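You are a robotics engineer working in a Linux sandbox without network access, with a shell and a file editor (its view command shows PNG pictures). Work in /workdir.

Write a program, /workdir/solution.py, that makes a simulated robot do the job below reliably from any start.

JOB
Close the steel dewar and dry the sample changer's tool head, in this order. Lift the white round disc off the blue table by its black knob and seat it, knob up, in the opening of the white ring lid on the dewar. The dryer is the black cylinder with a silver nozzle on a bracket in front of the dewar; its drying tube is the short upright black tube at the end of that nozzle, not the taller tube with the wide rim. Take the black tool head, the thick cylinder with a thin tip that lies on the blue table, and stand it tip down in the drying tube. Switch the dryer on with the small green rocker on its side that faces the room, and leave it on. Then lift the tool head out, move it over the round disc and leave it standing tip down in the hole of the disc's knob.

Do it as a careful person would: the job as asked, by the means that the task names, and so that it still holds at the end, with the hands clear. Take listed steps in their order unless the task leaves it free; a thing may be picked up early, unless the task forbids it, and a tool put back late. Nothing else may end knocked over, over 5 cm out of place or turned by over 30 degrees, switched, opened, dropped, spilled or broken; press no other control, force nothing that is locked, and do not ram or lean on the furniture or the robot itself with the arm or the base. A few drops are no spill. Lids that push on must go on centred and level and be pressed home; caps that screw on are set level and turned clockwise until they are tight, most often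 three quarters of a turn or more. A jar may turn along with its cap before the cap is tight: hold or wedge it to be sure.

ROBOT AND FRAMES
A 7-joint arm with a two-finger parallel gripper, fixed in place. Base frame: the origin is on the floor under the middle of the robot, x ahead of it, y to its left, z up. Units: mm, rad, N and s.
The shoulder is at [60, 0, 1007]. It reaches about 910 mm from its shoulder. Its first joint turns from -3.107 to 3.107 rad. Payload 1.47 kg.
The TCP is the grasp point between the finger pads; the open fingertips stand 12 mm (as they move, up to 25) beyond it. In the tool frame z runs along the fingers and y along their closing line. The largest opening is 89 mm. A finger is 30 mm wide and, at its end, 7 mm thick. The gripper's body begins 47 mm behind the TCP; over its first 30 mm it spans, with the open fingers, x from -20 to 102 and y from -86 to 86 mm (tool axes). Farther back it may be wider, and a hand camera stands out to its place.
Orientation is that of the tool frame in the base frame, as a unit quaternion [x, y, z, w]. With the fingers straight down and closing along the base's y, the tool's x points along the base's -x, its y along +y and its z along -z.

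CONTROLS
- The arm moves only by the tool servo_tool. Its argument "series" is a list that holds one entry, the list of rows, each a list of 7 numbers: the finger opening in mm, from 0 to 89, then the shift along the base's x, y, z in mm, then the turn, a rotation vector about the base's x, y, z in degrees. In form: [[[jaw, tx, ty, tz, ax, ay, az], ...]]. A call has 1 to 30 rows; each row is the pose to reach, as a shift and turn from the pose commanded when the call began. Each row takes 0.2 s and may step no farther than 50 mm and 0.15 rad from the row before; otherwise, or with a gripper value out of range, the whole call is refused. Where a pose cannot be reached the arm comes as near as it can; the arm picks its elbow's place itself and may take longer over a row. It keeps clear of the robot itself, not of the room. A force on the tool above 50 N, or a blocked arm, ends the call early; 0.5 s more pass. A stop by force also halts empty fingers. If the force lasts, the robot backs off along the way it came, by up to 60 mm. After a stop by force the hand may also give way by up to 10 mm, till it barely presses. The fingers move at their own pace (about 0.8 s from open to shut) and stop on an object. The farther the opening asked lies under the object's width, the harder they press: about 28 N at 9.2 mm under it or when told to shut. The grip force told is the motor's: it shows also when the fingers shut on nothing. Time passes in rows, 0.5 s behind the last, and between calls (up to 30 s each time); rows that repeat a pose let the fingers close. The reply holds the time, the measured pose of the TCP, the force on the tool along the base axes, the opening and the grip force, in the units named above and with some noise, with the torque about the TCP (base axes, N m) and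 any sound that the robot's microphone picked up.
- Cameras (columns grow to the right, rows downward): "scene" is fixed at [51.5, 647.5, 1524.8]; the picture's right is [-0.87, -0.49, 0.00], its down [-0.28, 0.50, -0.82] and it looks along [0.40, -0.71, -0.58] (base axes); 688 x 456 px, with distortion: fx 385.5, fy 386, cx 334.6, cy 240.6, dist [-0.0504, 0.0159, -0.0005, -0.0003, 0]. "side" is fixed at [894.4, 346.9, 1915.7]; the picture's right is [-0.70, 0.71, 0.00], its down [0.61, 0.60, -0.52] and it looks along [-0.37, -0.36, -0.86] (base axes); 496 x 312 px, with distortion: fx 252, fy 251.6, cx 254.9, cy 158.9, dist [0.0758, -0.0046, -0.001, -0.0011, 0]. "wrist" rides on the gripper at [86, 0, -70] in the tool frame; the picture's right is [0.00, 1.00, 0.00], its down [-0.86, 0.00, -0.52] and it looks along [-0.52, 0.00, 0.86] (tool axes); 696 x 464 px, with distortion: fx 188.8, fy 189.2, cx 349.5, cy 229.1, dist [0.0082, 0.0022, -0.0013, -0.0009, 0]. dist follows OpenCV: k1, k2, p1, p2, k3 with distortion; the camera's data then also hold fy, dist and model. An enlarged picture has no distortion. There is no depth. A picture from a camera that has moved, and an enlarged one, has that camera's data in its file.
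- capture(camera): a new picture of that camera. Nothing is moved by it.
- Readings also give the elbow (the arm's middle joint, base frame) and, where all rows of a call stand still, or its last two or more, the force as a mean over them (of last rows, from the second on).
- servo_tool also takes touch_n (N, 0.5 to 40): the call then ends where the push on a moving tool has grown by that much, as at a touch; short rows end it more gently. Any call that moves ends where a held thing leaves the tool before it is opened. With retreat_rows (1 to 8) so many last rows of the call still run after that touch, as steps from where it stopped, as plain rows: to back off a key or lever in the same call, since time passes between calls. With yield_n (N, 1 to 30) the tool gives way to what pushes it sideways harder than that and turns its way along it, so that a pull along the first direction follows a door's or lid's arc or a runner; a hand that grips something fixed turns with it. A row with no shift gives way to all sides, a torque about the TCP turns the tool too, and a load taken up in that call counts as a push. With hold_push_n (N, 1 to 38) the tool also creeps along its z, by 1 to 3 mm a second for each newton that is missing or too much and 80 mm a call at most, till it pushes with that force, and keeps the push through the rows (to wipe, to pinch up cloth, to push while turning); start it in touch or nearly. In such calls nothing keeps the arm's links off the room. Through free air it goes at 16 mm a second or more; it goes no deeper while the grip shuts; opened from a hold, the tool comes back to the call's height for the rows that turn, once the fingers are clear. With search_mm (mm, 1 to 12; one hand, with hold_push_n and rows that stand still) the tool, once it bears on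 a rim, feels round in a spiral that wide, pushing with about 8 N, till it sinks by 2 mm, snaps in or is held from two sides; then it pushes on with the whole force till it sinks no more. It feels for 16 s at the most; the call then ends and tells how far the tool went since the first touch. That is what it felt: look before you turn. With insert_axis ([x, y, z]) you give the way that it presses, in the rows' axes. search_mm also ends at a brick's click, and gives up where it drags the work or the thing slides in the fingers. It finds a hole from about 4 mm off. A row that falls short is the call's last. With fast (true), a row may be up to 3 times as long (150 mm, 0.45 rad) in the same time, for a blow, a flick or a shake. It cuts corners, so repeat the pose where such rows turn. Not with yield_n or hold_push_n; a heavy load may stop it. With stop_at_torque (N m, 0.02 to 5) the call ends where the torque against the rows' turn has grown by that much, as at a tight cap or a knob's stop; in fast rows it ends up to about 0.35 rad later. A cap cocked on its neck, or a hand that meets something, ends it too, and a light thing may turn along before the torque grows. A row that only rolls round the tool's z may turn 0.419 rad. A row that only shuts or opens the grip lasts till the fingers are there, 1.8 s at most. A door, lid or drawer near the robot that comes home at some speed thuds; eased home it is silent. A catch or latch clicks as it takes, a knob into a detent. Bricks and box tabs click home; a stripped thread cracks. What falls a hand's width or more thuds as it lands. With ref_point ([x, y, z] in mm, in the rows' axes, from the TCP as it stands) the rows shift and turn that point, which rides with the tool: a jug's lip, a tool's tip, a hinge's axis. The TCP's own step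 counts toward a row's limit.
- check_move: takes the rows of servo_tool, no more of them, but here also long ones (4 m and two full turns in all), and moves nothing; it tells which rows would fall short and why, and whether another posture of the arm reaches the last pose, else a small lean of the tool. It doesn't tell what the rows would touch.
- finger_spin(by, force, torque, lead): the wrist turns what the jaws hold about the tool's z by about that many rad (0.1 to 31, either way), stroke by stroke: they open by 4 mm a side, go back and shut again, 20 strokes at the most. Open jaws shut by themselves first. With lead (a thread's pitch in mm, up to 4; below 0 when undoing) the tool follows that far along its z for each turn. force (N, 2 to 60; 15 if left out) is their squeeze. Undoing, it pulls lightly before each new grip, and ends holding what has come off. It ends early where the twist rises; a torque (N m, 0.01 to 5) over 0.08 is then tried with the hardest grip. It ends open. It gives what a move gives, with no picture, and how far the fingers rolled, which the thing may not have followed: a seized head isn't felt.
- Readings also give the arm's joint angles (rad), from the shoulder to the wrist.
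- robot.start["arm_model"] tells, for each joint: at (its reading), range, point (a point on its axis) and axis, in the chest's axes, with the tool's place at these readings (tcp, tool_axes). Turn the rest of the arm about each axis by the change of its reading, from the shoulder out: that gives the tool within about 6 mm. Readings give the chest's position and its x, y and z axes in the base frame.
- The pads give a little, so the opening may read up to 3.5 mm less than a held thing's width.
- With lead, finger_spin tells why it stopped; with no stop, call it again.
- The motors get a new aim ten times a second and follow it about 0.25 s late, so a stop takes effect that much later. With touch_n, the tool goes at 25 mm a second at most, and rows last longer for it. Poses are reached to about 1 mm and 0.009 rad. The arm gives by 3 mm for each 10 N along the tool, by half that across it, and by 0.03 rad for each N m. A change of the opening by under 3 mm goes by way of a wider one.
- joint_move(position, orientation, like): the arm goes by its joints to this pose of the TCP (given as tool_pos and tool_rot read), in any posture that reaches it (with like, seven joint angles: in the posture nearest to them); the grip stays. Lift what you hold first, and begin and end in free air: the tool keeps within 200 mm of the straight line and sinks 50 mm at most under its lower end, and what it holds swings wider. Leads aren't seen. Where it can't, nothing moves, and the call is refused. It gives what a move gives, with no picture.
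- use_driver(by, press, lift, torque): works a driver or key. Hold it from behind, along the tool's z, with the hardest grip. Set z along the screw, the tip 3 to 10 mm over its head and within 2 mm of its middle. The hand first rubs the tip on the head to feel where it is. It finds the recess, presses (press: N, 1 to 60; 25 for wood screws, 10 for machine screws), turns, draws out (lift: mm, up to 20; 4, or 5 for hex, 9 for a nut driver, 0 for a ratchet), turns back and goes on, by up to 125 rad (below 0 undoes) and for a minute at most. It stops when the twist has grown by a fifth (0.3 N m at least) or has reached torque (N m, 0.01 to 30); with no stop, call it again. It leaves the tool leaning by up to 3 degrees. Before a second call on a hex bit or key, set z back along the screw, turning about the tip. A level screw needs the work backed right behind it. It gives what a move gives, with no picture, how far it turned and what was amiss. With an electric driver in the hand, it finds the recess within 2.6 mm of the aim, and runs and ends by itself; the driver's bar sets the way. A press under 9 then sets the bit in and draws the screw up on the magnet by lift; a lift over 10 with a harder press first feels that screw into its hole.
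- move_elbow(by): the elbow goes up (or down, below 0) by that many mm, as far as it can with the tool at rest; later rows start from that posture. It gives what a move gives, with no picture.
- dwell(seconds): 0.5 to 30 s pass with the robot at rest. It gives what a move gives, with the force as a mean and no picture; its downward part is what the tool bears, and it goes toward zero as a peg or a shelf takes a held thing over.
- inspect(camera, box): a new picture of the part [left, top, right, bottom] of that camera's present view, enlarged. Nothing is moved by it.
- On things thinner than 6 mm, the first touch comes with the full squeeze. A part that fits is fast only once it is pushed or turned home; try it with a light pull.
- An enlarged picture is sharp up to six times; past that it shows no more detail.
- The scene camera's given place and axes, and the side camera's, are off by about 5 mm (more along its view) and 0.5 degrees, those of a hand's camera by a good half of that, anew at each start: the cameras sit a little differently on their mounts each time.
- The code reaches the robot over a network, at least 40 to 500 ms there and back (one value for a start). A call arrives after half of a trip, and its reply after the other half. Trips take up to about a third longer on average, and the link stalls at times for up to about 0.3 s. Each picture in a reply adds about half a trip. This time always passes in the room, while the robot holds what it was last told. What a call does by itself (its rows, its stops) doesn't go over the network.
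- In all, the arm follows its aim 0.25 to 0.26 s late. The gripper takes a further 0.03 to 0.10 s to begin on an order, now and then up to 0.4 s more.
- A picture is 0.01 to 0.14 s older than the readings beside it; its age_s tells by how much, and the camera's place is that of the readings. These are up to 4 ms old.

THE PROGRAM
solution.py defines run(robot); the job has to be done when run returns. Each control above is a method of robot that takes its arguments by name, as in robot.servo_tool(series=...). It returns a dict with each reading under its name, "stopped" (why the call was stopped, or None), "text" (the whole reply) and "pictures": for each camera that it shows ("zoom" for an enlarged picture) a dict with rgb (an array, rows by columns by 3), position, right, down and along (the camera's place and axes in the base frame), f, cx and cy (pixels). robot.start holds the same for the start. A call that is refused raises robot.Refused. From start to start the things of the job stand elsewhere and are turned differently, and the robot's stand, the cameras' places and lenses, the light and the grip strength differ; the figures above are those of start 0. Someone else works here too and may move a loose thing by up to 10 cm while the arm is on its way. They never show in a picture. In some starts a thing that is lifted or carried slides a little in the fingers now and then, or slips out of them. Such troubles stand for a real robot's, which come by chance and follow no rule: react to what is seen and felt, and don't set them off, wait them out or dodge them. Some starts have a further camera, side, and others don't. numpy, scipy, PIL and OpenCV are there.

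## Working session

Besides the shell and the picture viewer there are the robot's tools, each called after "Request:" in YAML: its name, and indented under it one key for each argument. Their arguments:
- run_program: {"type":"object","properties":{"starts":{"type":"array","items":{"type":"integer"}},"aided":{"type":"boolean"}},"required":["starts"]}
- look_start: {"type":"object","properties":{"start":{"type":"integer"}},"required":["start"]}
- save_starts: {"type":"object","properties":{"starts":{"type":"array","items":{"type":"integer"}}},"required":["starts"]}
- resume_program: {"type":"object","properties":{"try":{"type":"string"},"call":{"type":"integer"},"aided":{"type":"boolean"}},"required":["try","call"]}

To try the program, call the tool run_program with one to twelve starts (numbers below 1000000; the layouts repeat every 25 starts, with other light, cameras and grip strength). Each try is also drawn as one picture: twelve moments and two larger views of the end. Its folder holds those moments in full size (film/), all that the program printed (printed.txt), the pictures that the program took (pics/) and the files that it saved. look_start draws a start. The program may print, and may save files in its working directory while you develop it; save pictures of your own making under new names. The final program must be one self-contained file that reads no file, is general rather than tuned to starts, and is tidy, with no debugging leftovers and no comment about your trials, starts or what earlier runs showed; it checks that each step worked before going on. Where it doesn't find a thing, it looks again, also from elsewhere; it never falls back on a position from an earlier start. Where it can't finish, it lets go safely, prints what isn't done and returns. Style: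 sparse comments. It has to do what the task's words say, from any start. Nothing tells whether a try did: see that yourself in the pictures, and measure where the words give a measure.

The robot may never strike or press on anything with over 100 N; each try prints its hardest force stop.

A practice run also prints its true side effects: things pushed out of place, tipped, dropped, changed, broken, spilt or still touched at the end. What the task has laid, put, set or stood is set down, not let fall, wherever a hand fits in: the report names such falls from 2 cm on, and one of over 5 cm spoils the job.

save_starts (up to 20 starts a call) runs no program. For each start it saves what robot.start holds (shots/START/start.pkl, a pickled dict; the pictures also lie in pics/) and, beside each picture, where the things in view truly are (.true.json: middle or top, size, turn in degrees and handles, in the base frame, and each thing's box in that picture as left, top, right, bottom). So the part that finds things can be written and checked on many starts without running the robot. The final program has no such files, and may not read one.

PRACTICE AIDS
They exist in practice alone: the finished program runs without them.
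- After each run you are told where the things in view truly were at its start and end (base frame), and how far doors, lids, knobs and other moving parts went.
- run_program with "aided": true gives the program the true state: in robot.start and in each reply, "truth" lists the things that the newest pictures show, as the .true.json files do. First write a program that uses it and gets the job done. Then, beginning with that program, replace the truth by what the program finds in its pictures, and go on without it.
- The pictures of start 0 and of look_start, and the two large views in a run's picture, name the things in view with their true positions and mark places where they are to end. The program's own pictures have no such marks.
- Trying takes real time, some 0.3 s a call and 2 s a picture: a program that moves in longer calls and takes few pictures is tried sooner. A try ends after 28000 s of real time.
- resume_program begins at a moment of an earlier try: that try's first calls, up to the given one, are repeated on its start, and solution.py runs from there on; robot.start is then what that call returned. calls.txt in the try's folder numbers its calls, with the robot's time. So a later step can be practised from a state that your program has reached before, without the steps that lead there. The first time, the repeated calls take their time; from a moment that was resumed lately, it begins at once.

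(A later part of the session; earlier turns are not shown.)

```bash
cd /workdir && cat src/d_job.py
```

```text
def lying(place):
    """The tool head on the table: it rests on its thick end and its tip."""
    return Pose(at_height(place, TABLE + 16), aim(0, 83)[:, 2])


class Job:
    def __init__(self, robot):
        self.robot = robot
        self.arm = Arm(robot)
        self.eye = Eye(robot, self.arm)
        self.lid = self.tube = self.knob = self.along_table = None
        self.knob_side = 0  # a second grip on the knob comes from another side
        self.view_offsets = cycle((0, -30, 25))  # and a second look at the held tool head from another place
        self.disc_hints, self.tool_hints = [], []
        self.tool_hole = None  # the hole in which the tool head may be standing
        self.taken_at = None  # the hand's pose when it shut on what it holds
        self.disc_axis = None  # of the held disc, in the tool frame

    def sightings(self, thing, height):
        """Where the first pictures seem to show a thing, the likeliest place first."""
        poses = Pose(grid(at_height(self.arm.model.shoulder, height), 820, thing.step))
        scores = [thing.sketch.match(Picture(data), poses, 0.9 * thing.step)
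                  for data in self.robot.start["pictures"].values()]
        return [Pose(poses.origin[score.argmax()]) for score in sorted(scores, key=np.max, reverse=True)]

    def find_lid(self):
        _, rough = self.eye.locate(self.sightings(LID, SEAT), LID)
        self.lid = self.eye.calibrate(Pose(at_height(rough.origin, SEAT))).origin
        self.disc_hints = self.sightings(DISC, TABLE)

    def find_tube(self):
        toward_tube = heading(bearing(self.disc_hints[0].origin - self.lid) + 150)
        _, tube = self.eye.locate([Pose(at_height(self.lid + 450 * toward_tube, MOUTH))], TUBE)
        self.eye.face(tube.origin, -20, 40, 240)
        tube = self.eye.measure(TUBE, tube, half=6)
        if tube is None:
            raise Trouble("the drying tube is not where it was first seen")
        self.tube, self.along_table = tube.origin, bearing(self.lid - tube.origin) + 32.3

    def on_table(self, distance, height=TABLE):
        """A place in the table's clear strip between the hose and the lamps, this far from the lid's middle."""
        return at_height(self.lid + distance * heading(self.along_table - 2.7), height)

    def seat_disc(self):
        if not self.arm.holding:
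            self.take_disc()
        self.check_knob()
        if norm((self.arm.pos - self.lid)[:2]) > 200:
            self.carry_disc()
        self.lay_disc()
        self.eye.face(self.lid, 0, 30, 250)
        disc = self.eye.measure(DISC, Pose(self.lid))
        if not disc or norm(disc.origin - self.lid) > 7 or disc.origin[2] > SEAT + 1.7 or angle(disc.axis, UP) > 1.2:
            raise Trouble("the disc does not lie in its seat")
        self.knob = at_height(disc.origin, SEAT + KNOB_TOP)

    def find_disc(self):
        thing, disc = self.eye.locate(self.disc_hints, DISC, UPTURNED_DISC)
        if thing is UPTURNED_DISC:
            self.turn_disc_over(disc.origin)
            _, disc = self.eye.locate(self.disc_hints, DISC)
        self.disc_hints.insert(0, Pose(disc.origin))
        return disc

    def turn_disc_over(self, centre):
        """Pinches the rim of a disc that fell on its knob, rolls it over and lays it down like a page."""
        arm = self.arm
        azimuth = arm.radial(centre) - np.interp(norm((centre - arm.model.shoulder)[:2]), [400, 500], [60, 33])
        beside = at_height(centre, TABLE + 40) - 120 * heading(azimuth)
        arm.go(beside + 90 * UP, aim(azimuth, 52, -90))
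        arm.grip(44)
        arm.line(beside, step=8, touch=3)
        arm.feel(41 * heading(azimuth), 4, step=4)
        self.shut()
        arm.move(at_height(arm.pos, TABLE + 170), step=10)
        if not 3 < arm.opening < 12:
            raise Trouble("the fingers missed the rim of the upturned disc")
        centre = self.on_table(385)
        self.disc_hints.insert(0, Pose(centre))
        azimuth = arm.radial(centre) - 65
        over = centre - 43 * heading(azimuth)
        for roll in (-90, 0, 90):
            arm.travel(over + 170 * UP, aim(azimuth, 52, roll))
        arm.line(over + 100 * UP, step=6, touch=1.5)
        arm.grip(44)
        arm.line(over - 40 * heading(azimuth) + 42 * UP, step=6, touch=6)
        arm.move(arm.pos - 45 * heading(azimuth), step=8)
        arm.move(arm.pos - 60 * arm.rot[:, 2] + 60 * UP)
        arm.grip(OPEN)

    def disc_grasp(self, disc):
        """Fingertips flat on the disc; beside the dewar, the camera is turned away from it."""
        arm, outward, above = self.arm, disc.origin - self.lid, disc.at(50)
        azimuth = bearing(outward) if norm(outward) > 200 else arm.radial(above)
        tilt = swing(UP, disc.axis) if angle(disc.axis, UP) > 1.5 else np.eye(3)
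        rot = tilt @ aim(azimuth + self.knob_side, 0)
        if not arm.reaches(above, rot):
            rot = arm.leaned(above, tilt @ aim(arm.radial(above), 0))
        return disc.at(DISC_TOP) - fingertip(80) * rot[:, 2], rot

    def take_disc(self):
        """The knob is a cone that holds only at its foot, so the fingertips go down onto the disc."""
        arm = self.arm
        disc = self.find_disc()
        grasp, rot = self.disc_grasp(disc)
        arm.go(arm.within_reach(grasp + 90 * UP, rot), rot)
        arm.grip(80)
        disc = self.eye.measure(DISC, disc)
        if not disc:
            raise Trouble("the disc is no longer where it was")
        grasp, rot = self.disc_grasp(disc)
        arm.move(arm.within_reach(grasp + 45 * UP, rot), rot)
        arm.move(grasp + 28 * UP, step=10)
        touched = arm.feel(-36 * UP, 3, step=3)
        there = self.eye.measure(DISC, disc, half=6)
        if not touched or not there or norm((there.origin - disc.origin)[:2]) > 4 or arm.pos[2] > grasp[2] + 6:
            raise Trouble("the knob is not between the fingers")
        arm.line(arm.commanded[0] - 2 * UP)
        self.shut()
        self.knob_side, self.disc_axis = 22 - self.knob_side, disc.axis @ arm.rot
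        arm.line(arm.pos + 32 * UP, step=6)

    def disc_at(self, centre, azimuth, pitch=0.0):
        """The hand's pose that holds the disc there, with the camera toward the azimuth."""
        rot = turn(-pitch * heading(azimuth)) @ aim(azimuth, 0) @ swing(self.disc_axis, -UP)
        rot = self.arm.leaned(centre + 30 * UP, rot)
        return centre - (fingertip(72) + DISC_TOP) * rot[:, 2], rot

    def carry_disc(self):
        """Raises the disc beside the dewar and takes it closely over the flange and the lid's edge. One finger
        leads and one follows, so that a disc that slides is borne at once and stays between them."""
        arm = self.arm
        foot, *ramp = (self.disc_at(self.on_table(*place), self.along_table - 90, pitch) for *place, pitch in RAMP)
        arm.move(at_height(foot[0], arm.pos[2]), step=15)
        self.check_knob()
        arm.move(*foot, step=20)
        self.check_knob()
        self.disc_hints.insert(0, Pose(self.lid))
        if arm.path(ramp, step=30):
            raise Trouble("the disc did not get over the flange")
        self.check_knob()

    def check_knob(self):
        if self.arm.opening < KNOB_GRIP or self.arm.weight() < 1.2:
            self.let_go()
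            raise Trouble("the knob slid in the fingers")

    def lay_disc(self):
        arm = self.arm
        seated, rot = self.disc_at(self.lid, bearing(arm.rot[:, 0]))
        arm.move(seated + 16 * UP, rot, step=15)
        arm.feel(-24 * UP, 9)
        if arm.holding and arm.pos[2] > seated[2] + 2:
            arm.settle()
        arm.grip(82)
        above = arm.pos + 40 * UP
        arm.move(above, arm.leaned(above, rot), step=10)
        arm.grip(OPEN)

    def shut(self):
        self.arm.grip(SHUT)
        self.taken_at = self.arm.pos, self.arm.rot

    def let_go(self):
        """Lowers whatever is between the fingers until it is borne, and opens."""
        if self.arm.jaw == SHUT and self.arm.opening > 4:
            self.arm.feel((TABLE - self.arm.pos[2]) * UP, 3, step=4)
        self.arm.grip(OPEN)

    def stand_tool_in_tube(self):
        self.stand_tool(self.tube)

    def stand_tool_in_knob(self):
        self.stand_tool(self.knob)

    def stand_tool(self, hole):
        if not self.arm.holding:
            tool = None if self.tool_hole is None else self.view_standing_tool(self.tool_hole)
            if tool:
                self.take_standing_tool(tool, self.tool_hole)
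            else:
                self.take_lying_tool()
        self.carry_tool(hole)
        self.insert_tool(hole)
        self.release_tool(hole)
        if not self.view_standing_tool(hole):
            raise Trouble("the tool head does not stand in the hole")

    def facing_hole(self, hole, tilt=SLANT):
        """The hand at a hole, with the camera underneath and beside the dryer's nozzle."""
        return aim(self.arm.radial(hole) + 20, tilt, 180)

    def stand_back(self, hole):
        """A place from which the camera sees all of the tool head in a hole, clear of the taller tube."""
        rot = self.facing_hole(hole)
        return hole + 110 * UP - 70 * rot[:, 2] + 50 * rot[:, 1], rot

    def view_standing_tool(self, hole):
        pos, rot = self.stand_back(hole)
        if norm(pos - self.arm.pos) > 80:
            self.arm.go(pos, rot, CARRY)
        for shift in ([0, 0, 0], [0, 25, 0], [-25, 0, -25]):
            self.arm.move(pos + rot @ shift, rot)
            tool = self.eye.standing_tool(hole)
            if tool:
                return tool
        return None

    def reach_neck(self, tool, rot, short):
        self.arm.move(tool.at(NECK) - 65 * rot[:, 2], rot)
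        if self.arm.line(tool.at(NECK) - short * rot[:, 2], step=10, touch=5):
            raise Trouble("the fingers met something on their way to the tool head")

    def lift_tool(self, pos, rot):
        arm = self.arm
        self.shut()
        if not 25 < arm.opening < 33:
            arm.grip(OPEN)
            raise Trouble("the fingers missed the tool head's neck")
        arm.line(pos, rot, step=6)
        if not 25 < arm.opening < 33 or arm.weight() < 1.8:
            self.let_go()
            raise Trouble("the tool head did not come up with the hand")

    def take_standing_tool(self, tool, hole):
        self.reach_neck(tool, swing(-UP, tool.axis) @ self.facing_hole(hole), 0)
        held = Pose((tool.origin - self.arm.pos) @ self.arm.rot, tool.axis @ self.arm.rot)
        self.lift_tool(*self.tool_in_hole(held, hole, 12))
        self.arm.move(*self.tool_in_hole(held, hole, -10), step=8)

    def take_lying_tool(self):
        arm = self.arm
        _, tool = self.eye.locate(self.tool_hints + [lying(self.on_table(600))], TOOL)
        self.tool_hints = [lying(tool.origin)]
        rot = arm.leaned(tool.at(NECK) + 30 * UP, aim(bearing(tool.axis), 83 - SLANT))
        arm.go(arm.within_reach(tool.at(NECK) - 110 * rot[:, 2], rot), rot)
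        tool = self.confirm_tool(tool)
        self.reach_neck(tool, rot, 6)
        self.confirm_tool(tool)
        self.lift_tool(arm.pos + 8 * UP, rot)
        self.roll_tool(tool)

    def roll_tool(self, tool):
        """Low over the table and away from its edge, rolls the hand until the collar rests on a finger."""
        arm = self.arm
        spot = at_height(self.lid + 615 * heading(self.along_table - 1.3), TABLE + 44)
        yaw = wrap(arm.radial(spot) - 10 - bearing(tool.axis))
        first, last = turn(yaw * UP) @ arm.rot, aim(arm.radial(spot) + 35, 92, 120)
        spot = arm.within_reach(spot, blend(first, last, 0.15), bend=0.7)
        arm.move(spot + abs(yaw) / 3 * UP, blend(first, last, 0.15), step=15)
        if self.eye.held_tool().at(NECK)[2] > 13:
            raise Trouble("the tool head slid toward the fingertips")
        arm.travel(spot + 10 * UP, blend(first, last, 0.45))
        upright = spot + 130 * UP, self.facing_hole(spot, 95)
        if arm.path([(spot + 15 * UP, blend(first, last, 0.72)), (spot + 34 * UP, last), upright], twist=8.4):
            raise Trouble("the tool head did not come upright")

    def confirm_tool(self, before):
        tool = self.eye.measure(TOOL, before, half=9)
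        if not tool or norm(tool.at(NECK) - before.at(NECK)) > 6:
            raise Trouble("the tool head is no longer where it was")
        return tool

    def tool_in_hole(self, held, hole, depth):
        """The hand's pose with the tip this deep in a hole. The deeper it is, the more upright the tool head."""
        slant = angle(held.axis, UP)
        tilt = np.interp(depth, [-10, 12, TIP], np.minimum([91, 87, 40 + slant / 2], slant + np.array([21, 16, 0])))
        rot = self.facing_hole(hole, tilt) @ turn(-bearing(held.axis) * UP)
        pos = hole - 8 * UP - rot @ held.at(TIP + 8 - depth)
        return at_height(pos, max(pos[2], hole[2] - 19 - (rot @ CAMERA_CORNER)[2])), rot

    def carry_tool(self, hole):
        """On the way the fingers point a little upward: should the grip give, the collar rests on them."""
        arm, beside = self.arm, next(self.view_offsets) * heading(self.arm.radial(hole) + 90)
        across = [at_height(arm.pos, CARRY), at_height(hole, CARRY)] if norm((arm.pos - hole)[:2]) > 120 else []
        arm.move(arm.pos + 40 * UP, step=15)
        for place in (*across, hole + 165 * UP + beside):
            rot = self.facing_hole(place, 95)
            arm.travel(arm.within_reach(place, rot), rot)

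    def insert_tool(self, hole):
        arm, held = self.arm, self.eye.held_tool()
        for depth in (-10, 12):
            pos, rot = self.tool_in_hole(held, hole, depth)
            arm.line(pos, rot, step=8, touch=4)
            if not self.eye.still_holds(held):
                raise Trouble("the tool head slid in the fingers")
        if not arm.is_at(pos, rot):
            raise Trouble("the tool head's tip missed the hole")
        pos, rot = self.tool_in_hole(held, hole, TIP + 6)
        arm.line(pos, rot, step=3, touch=4)
        if arm.pos[2] > pos[2] + 22:
            raise Trouble("the tool head does not go into the hole")

    def release_tool(self, hole):
        """Ducks out from under the tool head's thick end before backing away."""
        arm, rot = self.arm, self.facing_hole(hole)
        self.tool_hole = hole
        arm.grip(OPEN)
        arm.move(at_height(arm.pos - 17 * rot[:, 2], hole[2] - NECK), rot, step=4)
        if arm.weight() > 1.8:
            arm.grip(SHUT)
            raise Trouble("the tool head hangs on the hand")
        arm.move(arm.pos - 60 * rot[:, 2], step=15)
        arm.move(*self.stand_back(hole))

    def find_rocker(self, rot, tips):
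        """Triangulates the green rocker from two places in front of the dryer."""
        guess = at_height(self.tube + 160 * heading(self.along_table + 10), MOUTH - 65)
        back, rays = -heading(bearing(rot[:, 2])), []
        for out, up in ((110, 160), (100, 20), (130, 90), (70, 120)):
            self.arm.go(guess + out * back + up * UP - tips, rot, CLEAR if not rays else TABLE)
            picture = self.eye.zoom(Pose(guess), [0], 90)
            patch = green_patch(picture)
            if patch:
                rays.append((np.eye(3) - np.outer(patch[0], patch[0]), picture.eye))
            if len(rays) == 2:
                rocker = np.linalg.solve(sum(a for a, _ in rays), sum(a @ eye for a, eye in rays))
                if all(norm(a @ (rocker - eye)) < 4 for a, eye in rays) and norm(rocker - guess) < 90:
                    return rocker
                rays.pop(0)
        raise Trouble("the green rocker is not to be found")

    def switch_on(self):
        """Presses the rocker's upper half, marked I, with the edge of the shut fingers."""
        arm = self.arm
        facing = self.along_table - 90
        rot, inward = aim(facing - 12, 55), heading(facing)
        tips = rot @ [15, 0, fingertip(SHUT)]
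        arm.move(arm.within_reach(at_height(arm.pos, CLEAR), arm.rot))
        arm.grip(SHUT)
        rocker = self.find_rocker(rot, tips)
        ready = rocker + 10 * UP - 70 * inward - tips
        arm.move(ready, rot)
        before = green_patch(self.eye.zoom(Pose(rocker), [0], 45))
        arm.move(ready + 54 * inward)
        arm.heard = ""
        arm.feel(24 * inward, 8, step=1.5)
        arm.move(ready)
        after = green_patch(self.eye.zoom(Pose(rocker), [0], 45))
        arm.move(ready - 20 * inward + 200 * UP)
        arm.grip(OPEN)
        if "click" not in arm.heard and not (before and after and after[1] > 1.08 * before[1]):
            raise Trouble("the rocker did not tip over")
        arm.rest(10)

    def clear_hand(self):
        self.arm.move(self.arm.pos - 60 * heading(bearing(self.arm.rot[:, 2])) + 40 * UP)

    def recover(self):
        """Leaves the hand empty and free, unless it still holds its load well above the table."""
        arm = self.arm
        arm.rest(1)
        if arm.holding and arm.pos[2] > TABLE + 70:
            return
        if arm.opening > 4:
            self.let_go()
        back = arm.pos - 50 * arm.rot[:, 2]
        arm.line(at_height(back, max(back[2], TABLE + 110)), step=10)
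        arm.grip(OPEN)

    def put_back(self):
        """Sets a held thing down where it was taken up, and lifts the hand."""
        arm = self.arm
        if arm.holding:
            pos, rot = self.taken_at
            arm.go(arm.within_reach(pos + 100 * UP, rot), rot, CARRY)
            arm.move(pos + 60 * UP)
        self.let_go()
        arm.move(arm.pos - 50 * arm.rot[:, 2], step=10)

    def attempt(self, step, tries=10):
        for _ in range(tries):
            try:
                step()
                return True
            except (Trouble, self.robot.Refused) as trouble:
                print(f"{step.__name__.replace('_', ' ')}: {trouble}")
                self.recover()
        return False


def run(robot):
    job = Job(robot)
    steps = [job.find_lid, job.find_tube, job.seat_disc, job.stand_tool_in_tube, job.switch_on,
             job.stand_tool_in_knob, job.clear_hand]
    for done, step in enumerate(steps):
        if not job.attempt(step):
            job.attempt(job.put_back, tries=1)
            print("Not done:", ", ".join(step.__name__.replace("_", " ") for step in steps[done:]))
            return
    print("The dewar is closed, the dryer is on and the tool head stands in the disc's knob.")
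```

```bash
cd /workdir && cat src/c_vision.py
```

```text
class Pose(NamedTuple):
    """Where a round thing is: a point on its axis, and the axis."""
    origin: np.ndarray
    axis: np.ndarray = UP

    def at(self, distance):
        return self.origin + distance * self.axis


class Picture:
    def __init__(self, data):
        self.rgb = np.asarray(data["rgb"], np.float32)
        self.eye = np.array(data["position"], float)
        self.axes = Rotation.from_matrix([data["right"], data["down"], data["along"]]).as_matrix()
        self.focal = np.array([data["f"], data.get("fy", data["f"])])
        self.middle = np.array([data["cx"], data["cy"]])
        self.dist = np.array(data.get("dist", np.zeros(5)), float)

    def remount(self, error):
        """Corrects the camera's place by a shift and a turn, both in its own axes."""
        self.eye = self.eye + error[:3] @ self.axes
        self.axes = turn(error[3:]).T @ self.axes
        return self

    def project(self, points):
        local = (points - self.eye) @ self.axes.T
        xy = np.clip(local[..., :2] / np.maximum(local[..., 2:], 1e-3), -2.2, 2.2)
        k1, k2, p1, p2, _ = self.dist
        square = (xy * xy).sum(-1, keepdims=True)
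        xy = xy * (1 + square * (k1 + square * k2) + 2 * xy @ [[p2], [p1]]) + square * [p2, p1]
        return self.middle + self.focal * xy

    def shades(self, points, tone):
        """A mix of the colour channels at points in the room; nan outside the picture."""
        pixels = self.project(points).astype(np.float32)
        return cv2.remap(self.rgb @ np.float32(tone), pixels, None, cv2.INTER_LINEAR, borderValue=np.nan)


class Shape:
    """The edges by which a round thing is known, as samples along its rims and walls."""

    def __init__(self, *edges, tone=(0.33, 0.34, 0.33)):
        self.level, self.radius, self.phase, self.light, self.cap, self.is_wall = np.vstack(edges).T
        self.tone = tone

    @staticmethod
    def ring(level, radius, light, count):
        """A whole circle; light is 1 where its outside is the lighter side, else -1."""
        return [[level, radius, phase, light, 0, 0] for phase in np.arange(count) * 360 / count]

    @staticmethod
    def end(level, radius, cap, phases):
        """The outline of a dark cylinder's end that faces along (1) or against (-1) the axis."""
        return [[level, radius, side * phase, 1, cap, 0] for phase in phases for side in (1, -1)]

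    @staticmethod
    def wall(first, last, radius, count):
        """Both sides of a dark cylinder."""
        return [[level, radius, side, 1, 0, 1] for level in np.linspace(first, last, count) for side in (1, -1)]

    def outline(self, pose, eye):
        """Edge points and, square to the line of sight, their directions toward the lighter side."""
        origin, axis = pose.origin[..., None, :], pose.axis[..., None, :]
        height = dot(eye - origin, axis)
        toward = eye - origin - height[..., None] * axis + 1e-6
        grazing = np.arccos(np.minimum(self.radius / np.linalg.norm(toward, axis=-1), 1))
        phase = np.radians(np.where(self.cap * (height - self.level) > 0, 180 - self.phase, self.phase))
        phase = np.where(self.is_wall, self.phase * grazing, phase)[..., None]
        radial = np.cos(phase) * unit(toward) + np.sin(phase) * np.cross(axis, unit(toward))
        points = origin + self.level[:, None] * axis + self.radius[:, None] * radial
        across = unit(np.cross(np.where(self.is_wall[:, None], axis, np.cross(axis, radial)), points - eye))
        return points, across * (self.light * np.sign(dot(across, radial + self.cap[:, None] * axis)))[..., None]

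    def match(self, picture, poses, reach):
        """For many poses, how well the shades this far to either side of the edges agree: -1 to 1."""
        origins, axes = np.broadcast_arrays(*poses)
        scores = []
        for k in range(0, len(origins), 4000):
            points, across = self.outline(Pose(origins[k:k + 4000], axes[k:k + 4000]), picture.eye)
            light, dark = (picture.shades(points + side * reach * across, self.tone) for side in (1, -1))
            scores.append(np.nan_to_num(np.tanh(8 * (light - dark) / (abs(light + dark) + 20))).mean(-1))
        return np.concatenate(scores)

    def search(self, picture, poses, reach, count=4):
        """The best few poses, well apart from each other."""
        origins, axes = np.broadcast_arrays(*poses)
        scores, found = self.match(picture, poses, reach), []
        for _ in range(count):
            k = scores.argmax()
            if scores[k] > 0.2:
                found.append(Pose(origins[k], axes[k]))
            scores[(np.linalg.norm(origins - origins[k], axis=1) < 3 * reach) & (axes @ axes[k] > 0.998)] = 0
        return found

    def edges(self, picture, pose, reach):
        """Model points, the planes of sight of the edges seen near them, and each point's gap to its plane."""
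        points, across = self.outline(pose, picture.eye)
        pixel = norm(points.mean(0) - picture.eye) / picture.focal[0]
        steps = np.arange(-reach - 2 * pixel, reach + 2 * pixel, pixel / 4)
        shades = picture.shades(points[:, None] + steps[:, None] * across[:, None], self.tone)
        seen = np.isfinite(shades).all(1)
        points, across, shades = points[seen], across[seen], shades[seen]
        slope = gaussian_filter1d(shades, 4, order=1)
        peak = (slope > np.roll(slope, 1, 1)) & (slope >= np.roll(slope, -1, 1)) & (abs(steps) < reach + pixel)
        strength = peak * 14 * slope / (abs(shades) + 25)
        best = (np.sqrt(np.maximum(strength, 0)) / (1 + (steps / (reach + pixel)) ** 2)).argmax(1)
        clear = strength[np.arange(len(best)), best] > 0.06
        return points[clear], across[clear], -steps[best[clear]], max(pixel, 0.4), seen.sum()

    def fit(self, pictures, pose, slack, reach=6.0, mount_slack=(1e-6, 1e-6)):
        """Refines a pose. slack is how far it may be off: sideways, in height, in tilt and in heading.
        Returns the pose, the share of the edges that agree with it, and the camera's mounting error."""
        stiffness = 1 / np.repeat([*slack, *mount_slack], [2, 1, 2, 1, 3, 3]) ** 2
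        total = np.zeros(12)
        for window in np.r_[reach, np.geomspace(reach, 1.0, 5), 1.0]:
            views = [copy(picture).remount(total[6:]) for picture in pictures]
            rows, gaps, pixels, seen = [], [], [], 0
            for view in views:
                points, across, gap, pixel, count = self.edges(view, pose, window)
                spin = np.radians(np.cross(points - pose.origin, across))
                pan = np.radians(np.cross(across, points - view.eye))
                rows.append(np.hstack([across, spin, -across @ view.axes.T, pan @ view.axes.T]))
                gaps.append(gap)
                pixels.append(np.full(len(gap), pixel))
                seen += max(count, 0.7 * len(self.level))
            rows, gaps, pixels = np.vstack(rows), np.concatenate(gaps), np.concatenate(pixels)
            step = np.zeros(12)
            for scale in np.geomspace(window / 2, window / 8, 6):
                weights = 1 / (1 + ((gaps + rows @ step) / (scale + pixels / 3)) ** 2) ** 2 / pixels ** 2
                step = -np.linalg.solve(rows.T * weights @ rows + np.diag(stiffness),
                                        rows.T * weights @ gaps + stiffness * total)
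            total += step
            pose = Pose(pose.origin + step[:3], turn(step[3:6]) @ pose.axis)
        return pose, (abs(gaps + rows @ step) < 0.8 * pixels + 0.2).sum() / seen, total[6:]

    def best(self, picture, poses, reach, slack):
        """The best fitting pose near any of these and its quality, or (None, 0)."""
        fits = [self.fit([picture], pose, slack, reach + 1)[:2] for pose in self.search(picture, poses, reach)]
        return max(fits, key=lambda fit: fit[1], default=(None, 0.0))


def grid(centre, half, step):
    """Points of a level circular patch."""
    ticks = np.arange(-half, half + step / 2, step)
    offsets = np.stack(np.meshgrid(ticks, ticks, [0.0]), -1).reshape(-1, 3)
    return centre + offsets[np.linalg.norm(offsets, axis=1) <= half + step / 2]


def combine(origins, axes):
    return Pose(np.repeat(origins, len(axes), 0), np.tile(axes, (len(origins), 1)))


def around(pose, half, step, spread=0):
    """Poses shifted up to half sideways and turned up to spread about the vertical."""
    axes = [turn(k * UP) @ pose.axis for k in np.arange(-spread, spread + 0.1, 0.75 * step)]
    return combine(grid(pose.origin, half, step), axes)


class Thing(NamedTuple):
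    name: str
    sketch: Shape  # a few edges, for searching wide pictures
    shape: Shape
    step: float  # of that search
    span: tuple  # levels along the axis, and the radius round them, that a close-up has to show
    slack: tuple
    quality: float


# Origins: the seat in the lid, the underside of the disc, the tube's mouth, the shoulder behind the tool's tip.
ring, end, wall = Shape.ring, Shape.end, Shape.wall
HEAD_EDGES = end(-139.5, 28, -1, (10, 30, 50)) + wall(-136, -109, 28, 8)
BODY_EDGES = end(-106, 28, 1, (50, 56, 62, 68)) + end(-95.6, 19.6, 1, (56, 63, 70)) + wall(-78, -5, 14.55, 14)
TIP_EDGES = end(-0.2, 14.55, 1, (34, 41, 48, 55)) + wall(18, 43, 5.7, 6) + end(45, 5.7, 1, (5, 20, 35, 50))
NOT_BLACK, BLUE = (-0.5, 0, 1.5), (-1, 0, 1.15)

LID = Thing("ring lid", Shape(ring(-2.3, 84.6, 1, 16), ring(9.8, 157.2, -1, 20)),
            Shape(ring(-2.3, 84.6, 1, 60), ring(9.8, 157.2, -1, 60)), 10, ([5], 170), (20, 10, 0.01, 0.01), 0.6)
DISC = Thing("disc", Shape(ring(11.9, 35.8, 1, 12), ring(6.6, 95, -1, 20)),
             Shape(ring(11.9, 35.8, 1, 32), ring(31, 21.4, -1, 24), ring(31, 10.5, 1, 16), ring(6.6, 95, -1, 48)),
             10, ([10], 110), (20, 5, 3, 0.01), 0.5)
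UPTURNED_DISC = Thing("upturned disc", Shape(ring(30, 95, -1, 24)),
                      Shape(ring(30, 95, -1, 48), ring(30, 10.5, 1, 24)), 10, ([30], 110), (20, 3, 3, 0.01), 0.7)
TUBE = Thing("drying tube", Shape(ring(0, 14.5, 1, 12), ring(0, 19.8, 1, 12)),
             Shape(ring(0, 14.5, 1, 36), ring(0, 19.8, 1, 24)), 3, ([0], 60), (5, 0.5, 0.01, 0.01), 0.65)
TOOL = Thing("tool head",
             Shape(wall(-130, -112, 28, 2), end(-106, 28, 1, [50]), wall(-82, -8, 14.55, 6), end(0, 14.55, 1, [45]),
                   wall(22, 36, 5.7, 2), end(45, 5.7, 1, [10]), tone=BLUE),
             Shape(HEAD_EDGES, BODY_EDGES, TIP_EDGES, tone=NOT_BLACK), 8, ([-130, 40], 45), (10, 1, 0.3, 10), 0.6)
STANDING_TOOL = Shape(HEAD_EDGES, BODY_EDGES, tone=NOT_BLACK)
HELD_TOOL = Shape(wall(-45, -5, 14.55, 12), wall(4, 12, 5.4, 3), TIP_EDGES, tone=NOT_BLACK)


def green_patch(picture):
    """The line of sight to the largest green patch and its height as an angle, or None."""
    red, green, blue = cv2.split(cv2.GaussianBlur(picture.rgb, (0, 0), 1))
    mask = (green > 1.45 * red + 8) & (green > 1.15 * blue + 2)
    boxes = cv2.connectedComponentsWithStats(mask.astype(np.uint8))[2][1:]
    if not len(boxes) or boxes[:, 4].max() < 40:
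        return None
    box = boxes[boxes[:, 4].argmax()]
    middle = box[:2] + (box[2:4] - 1) / 2
    return unit(np.r_[(middle - picture.middle) / picture.focal, 1] @ picture.axes), box[3] / picture.focal[1]


class Eye:
    """The wrist camera."""

    def __init__(self, robot, arm):
        self.robot, self.arm = robot, arm
        self.lens = Picture(robot.start["pictures"]["wrist"])
        self.place, self.axes = (self.lens.eye - arm.pos) @ arm.rot, self.lens.axes @ arm.rot
        self.error = np.zeros(6)

    def face(self, target, side, tilt, distance):
        """Takes the camera to where it sees the target above the fingers."""
        rot = aim(self.arm.radial(target) + side, tilt)
        pos = target - rot @ (distance * unit(self.axes[2] - 0.14 * self.axes[1]) + self.place)
        self.arm.go(self.arm.within_reach(at_height(pos, max(pos[2], CLEAR - 45)), rot), rot)

    def wide(self):
        return Picture(self.robot.capture(camera="wrist")["pictures"]["wrist"]).remount(self.error)

    def zoom(self, pose, levels, radius):
        """A close-up of everything within the radius of these levels on a pose's axis."""
        lens = self.lens
        lens.eye, lens.axes = self.arm.pos + self.arm.rot @ self.place, self.axes @ self.arm.rot.T
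        offsets = radius * np.vstack([lens.axes[:2], -lens.axes[:2]])
        pixels = lens.project(np.vstack([pose.at(level) + offsets for level in levels]))
        corner = np.array(lens.rgb.shape[1::-1]) - 1
        box = np.r_[np.clip(pixels.min(0), 0, corner - 40), np.clip(pixels.max(0), 40, corner)]
        reply = self.robot.inspect(camera="wrist", box=box.astype(int).tolist())
        return Picture(reply["pictures"]["zoom"]).remount(self.error)

    def measure(self, thing, rough, half=18):
        """The thing's pose from a close-up, or None if it is not near the rough pose."""
        step = 0.3 * thing.step
        poses = around(rough, half, step, 12 * (thing is TOOL))
        pose, quality = thing.shape.best(self.zoom(rough, *thing.span), poses, step, thing.slack)
        return pose if quality > thing.quality else None

    def locate(self, hints, *things):
        """Searches round the hinted poses, then all round the robot, each time from another side.
        Returns the first of the things that it finds, and its pose."""
        sweep = [hints[-1]._replace(origin=at_height(self.arm.model.shoulder + 560 * heading(k), hints[-1].origin[2]))
                 for k in (45, 0, 90, -45, -90)]
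        for hint, (side, tilt) in zip(hints + hints[-1:] + sweep, cycle([(0, 35), (-25, 42), (25, 28)])):
            self.face(hint.origin, side, tilt, 320)
            picture = self.wide()
            for thing in things:
                poses = around(hint, 240, thing.step, 180 * (thing is TOOL))
                for rough in thing.sketch.search(picture, poses, 0.85 * thing.step):
                    pose = self.measure(thing, rough)
                    if pose:
                        return thing, pose
        raise Trouble(f"the {things[0].name} is not to be found")

    def calibrate(self, lid):
        """Views the lid from four sides, which gives its place and the camera's true mounting."""
        self.error, pictures = np.zeros(6), []
        for side, tilt in ((0, 35), (-70, 35), (0, 8), (70, 35)):
            self.face(lid.origin, side, tilt, 270)
            pictures.append(self.zoom(lid, *LID.span))
        lid, quality, error = LID.shape.fit(pictures, lid, (20, 0.1, 0.01, 0.01), 8, (5, 0.5))
        if quality < LID.quality:
            raise Trouble("the views of the ring lid do not agree")
        self.error = error
        return Pose(at_height(lid.origin, SEAT))

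    def hand_view(self):
        """A close-up of what the fingers hold, with the camera's place given in the tool frame."""
        self.arm.rest(0.6)
        pos, rot = self.arm.pos, self.arm.rot
        picture = self.zoom(Pose(pos, rot @ turn([0, SLANT + 8, 0])[:, 2]), [0, 110], 35)
        picture.eye, picture.axes = (picture.eye - pos) @ rot, picture.axes @ rot
        return picture

    def held_tool(self):
        """The tool head's pose in the tool frame, sought at every depth from the crook to the fingertips."""
        picture, fits = self.hand_view(), []
        axes = np.array([aim(lean, 180 - slant)[:, 2] for slant in range(40, 104, 3) for lean in range(-12, 13, 6)])
        for deepest in (-40, -22, -4, 14):
            necks = combine(np.arange(deepest, deepest + 18, 3)[:, None] * UP, axes)
            origins = np.vstack([necks.at(level - NECK) for level in range(-8, 25, 4)])
            fits.append(HELD_TOOL.best(picture, Pose(origins, np.resize(axes, origins.shape)), 2.5, (20, 20, 10, 10)))
        held, quality = max(fits, key=lambda fit: fit[1])
        if quality < 0.7:
            raise Trouble("the tool head is not seen in the fingers")
        return held

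    def still_holds(self, held):
        return HELD_TOOL.fit([self.hand_view()], held, (0.3, 0.3, 0.3, 0.3), 1.5)[1] > 0.4

    def standing_tool(self, hole):
        """The pose of the tool head if it stands in the hole, else None."""
        poses = combine(grid(hole, 8, 4), unit(grid(-140 * UP, 28, 3.5)))
        pose, quality = STANDING_TOOL.best(self.zoom(Pose(hole), [0, 130], 45), poses, 2.5, (4, 2, 10, 10))
        return pose if quality > 0.55 and norm(pose.origin - hole) < 14 else None
```

```bash
cd /workdir && cat rep.py tr.py; python3 rep.py 062; cat src/dev_wrap.py src/dev_spy.py
```

```text
import sys,glob,re,pickle,numpy as np
from scipy.spatial.transform import Rotation as R
for run in sorted(sum([glob.glob('runs/'+a+'*') for a in sys.argv[1:]],[])):
    try: T=open(run+'/trace.txt').read()
    except FileNotFoundError: print(run,'no trace'); continue
    L=pickle.load(open(run+'/log.pkl','rb'))
    out=[]
    for e in L:
        if e['tag']=='held_tool' and e['call']=='inspect':
            t={t['name']:t for t in e['out'].get('truth',[])}.get('tool head')
            if t:
                p=np.array(e['last']['tool_pos']);r=R.from_quat(e['last']['tool_rot']).as_matrix()
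                c=(np.array(t['centre'])-p)@r; out.append('(%.0f,%.0f)'%(c[0],c[2]))
    q=lambda n: ' '.join(re.findall(r'BEST %s q=(\S+)'%n,T))
    print(run[5:],'ref',T.count('REFUSED'),'oor',T.count('out of reach'),'held',' '.join('%.2f'%max(map(float,q('held_tool').split()[i:i+4])) for i in range(0,len(q('held_tool').split()),4)),'stand',q('standing_tool'),'meas min',min(re.findall(r'BEST measure q=(\S+)',T),default=None),*out)
    for l in re.findall(r'^!!.*',T,re.M): print('     ',l[:150])
import sys,re
# tr.py run [from-pattern [lines]] : compact trace
L=open('runs/'+sys.argv[1]+'/trace.txt').read().splitlines()
if len(sys.argv)>2:
    k=[i for i,l in enumerate(L) if re.search(sys.argv[2],l)]; k=k[0] if k else 0
    L=L[max(0,k-int(sys.argv[4]) if len(sys.argv)>4 else k):k+(int(sys.argv[3]) if len(sys.argv)>3 else 40)]
for l in L:
    l=re.sub(r' q=\[.*?\]','',l).replace('stopped in row','STOP').replace('the force on the tool changed by as much as was asked; the commanded po','touch').replace(', ',' ')
    print(l[:170])
062_start78 ref 0 oor 0 held 0.98 0.97 0.90 stand 0.89 0.88 0.75 meas min 0.70 (20,10) (19,11) (20,4)
062_start79 ref 0 oor 0 held 0.98 0.95 0.88 stand 0.88 0.88 0.72 meas min 0.71 (18,12) (19,12) (19,3)
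062_start83 ref 0 oor 0 held 0.98 1.00 0.91 0.90 stand 0.88 0.86 0.83 meas min 0.75 (20,10) (26,8) (22,4) (22,4)
      !! stand_tool after call 125: the tool head's tip missed the hole
062_start85 ref 0 oor 0 held 0.98 0.95 0.94 0.95 stand 0.78 0.89 0.73 meas min 0.60 (18,10) (19,10) (26,1) (27,1)
      !! seat_disc after call 39: the knob slid in the fingers
      !! stand_tool after call 143: the tool head's tip missed the hole
062_start94 ref 0 oor 0 held 0.95 0.97 0.81 stand 0.88 0.88 0.72 meas min 0.00 (20,9) (22,9) (19,3)
      !! seat_disc after call 33: the knob slid in the fingers
      !! seat_disc after call 49: the knob is not between the fingers
      !! seat_disc after call 69: the knob slid in the fingers
      !! seat_disc after call 90: the knob slid in the fingers
      !! seat_disc after call 118: the knob slid in the fingers

import sys as _sys, time as _time, traceback as _tb
def _r(v): return np.round(np.asarray(v, float), 1).tolist()
def _instrument():
    best = Shape.best
    def traced(self, picture, poses, reach, slack):
        pose, q = best(self, picture, poses, reach, slack)
        trace('      BEST %s q=%.2f' % (_sys._getframe(1).f_code.co_name, q), *([] if pose is None else [_r(pose.origin), 'tilt %.1f az %.0f' % (min(angle(pose.axis, UP), angle(pose.axis, -UP)), bearing(pose.axis))]))
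        return pose, q
    Shape.best = traced
    fit = Shape.fit
    def traced_fit(self, *a, **k):
        out = fit(self, *a, **k)
        if _sys._getframe(1).f_code.co_name == 'still_holds': trace('      STILL q=%.2f' % out[1])
        return out
    Shape.fit = traced_fit
    def wrap_method(cls, name):
        f = getattr(cls, name)
        def g(self, *a, **k):
            old = self.robot.tag; self.robot.tag = name + ('-' + a[0].name.split()[-1] if a and isinstance(a[0], Thing) else '')
            if name not in ('measure', 'held_tool', 'still_holds', 'standing_tool'): trace('>>', self.robot.tag)
            try:
                out = f(self, *a, **k)
                if name == 'calibrate': trace('      CAL', _r(out.origin), np.round(self.error, 2).tolist(), self.robot.truth.get('ring lid seat', {}).get('top'))
                if name == 'find_rocker': trace('      ROCKER', _r(out), self.robot.truth.get('dryer switch', {}).get('centre'))
                return out
            except Exception as e:
                if cls is Job and name in ('find_lid', 'find_tube', 'seat_disc', 'stand_tool', 'switch_on', 'clear_hand', 'put_back'): trace('!! %s after call %d: %s' % (name, self.robot.n, e))
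                raise
            finally: self.robot.tag = old
        g.__name__ = name
        setattr(cls, name, g)
    for n in ('locate', 'measure', 'calibrate', 'held_tool', 'still_holds', 'standing_tool'): wrap_method(Eye, n)
    for n in ('find_lid', 'find_tube', 'seat_disc', 'take_disc', 'carry_disc', 'lay_disc', 'stand_tool', 'take_lying_tool', 'take_standing_tool', 'view_standing_tool', 'roll_tool', 'insert_tool', 'carry_tool', 'release_tool', 'turn_disc_over', 'switch_on', 'find_rocker', 'clear_hand', 'recover', 'put_back'): wrap_method(Job, n)
_instrument()
_run = run
def run(robot):
    robot = Spy(robot)
    try: _run(robot)
    finally: robot.save()

import pickle as _pickle
_TRACE = []
def trace(*a): _TRACE.append(' '.join(str(x) for x in a))
class Spy:
    def __init__(self, robot):
        self.r = robot; self.Refused = robot.Refused; self.start = dict(robot.start); self.n = 0; self.log = []
        if 'arm_model' not in self.start: self.start.update(ARMSTART)
        self.truth = {t['name']: t for t in robot.start.get('truth', [])}
        self.tag = 'start'; self.last = robot.start
        self._keep('start', {}, robot.start)
    def _keep(self, name, kw, o):
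        self.log.append(dict(call=name, tag=self.tag, kw={k: v for k, v in kw.items() if k != 'series'}, out={k: v for k, v in o.items() if k != 'pictures'},
                             pics={k: {**{a: b for a, b in p.items() if a != 'rgb'}, 'png': cv2.imencode('.jpg', p['rgb'], [1, 98, cv2.IMWRITE_JPEG_SAMPLING_FACTOR, cv2.IMWRITE_JPEG_SAMPLING_FACTOR_444])[1] if SAVE_PICS else None} for k, p in o.get('pictures', {}).items()}, last={k: v for k, v in self.last.items() if k not in ('pictures', 'truth')}))
    def save(self):
        _pickle.dump(self.log, open('log.pkl', 'wb')); open('trace.txt', 'w').write('\n'.join(_TRACE) + '\n')
    def __getattr__(self, name):
        def call(**kw):
            self.n += 1
            try: o = getattr(self.r, name)(**kw)
            except self.r.Refused as e:
                trace('#%d %s REFUSED %s' % (self.n, name, e)); raise
            self.truth.update({t['name']: t for t in o.get('truth', [])})
            if 'tool_pos' in o:
                self.last = o
                extra = [l for l in o['text'].splitlines() if l.startswith(('heard', 'out of'))]
                trace('#%d %s t=%.0f p=%s F=%s o=%s q=%s %s %s' % (self.n, name[:5], o['t'], o['tool_pos'], o['ft_force'], o['opening'], np.round(o['joint angles'], 2).tolist(), (o['stopped'] or '')[:90], extra or ''))
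            else:
                trace('#%d %s %s' % (self.n, name, self.tag), *['| %s %s t%s y%s' % (t['name'], t.get('centre'), t.get('tilt'), t.get('yaw')) for t in o.get('truth', []) if t['name'] in ('round disc', 'tool head')])
            self._keep(name, kw, o)
            return o
        return call
SAVE_PICS = True
```

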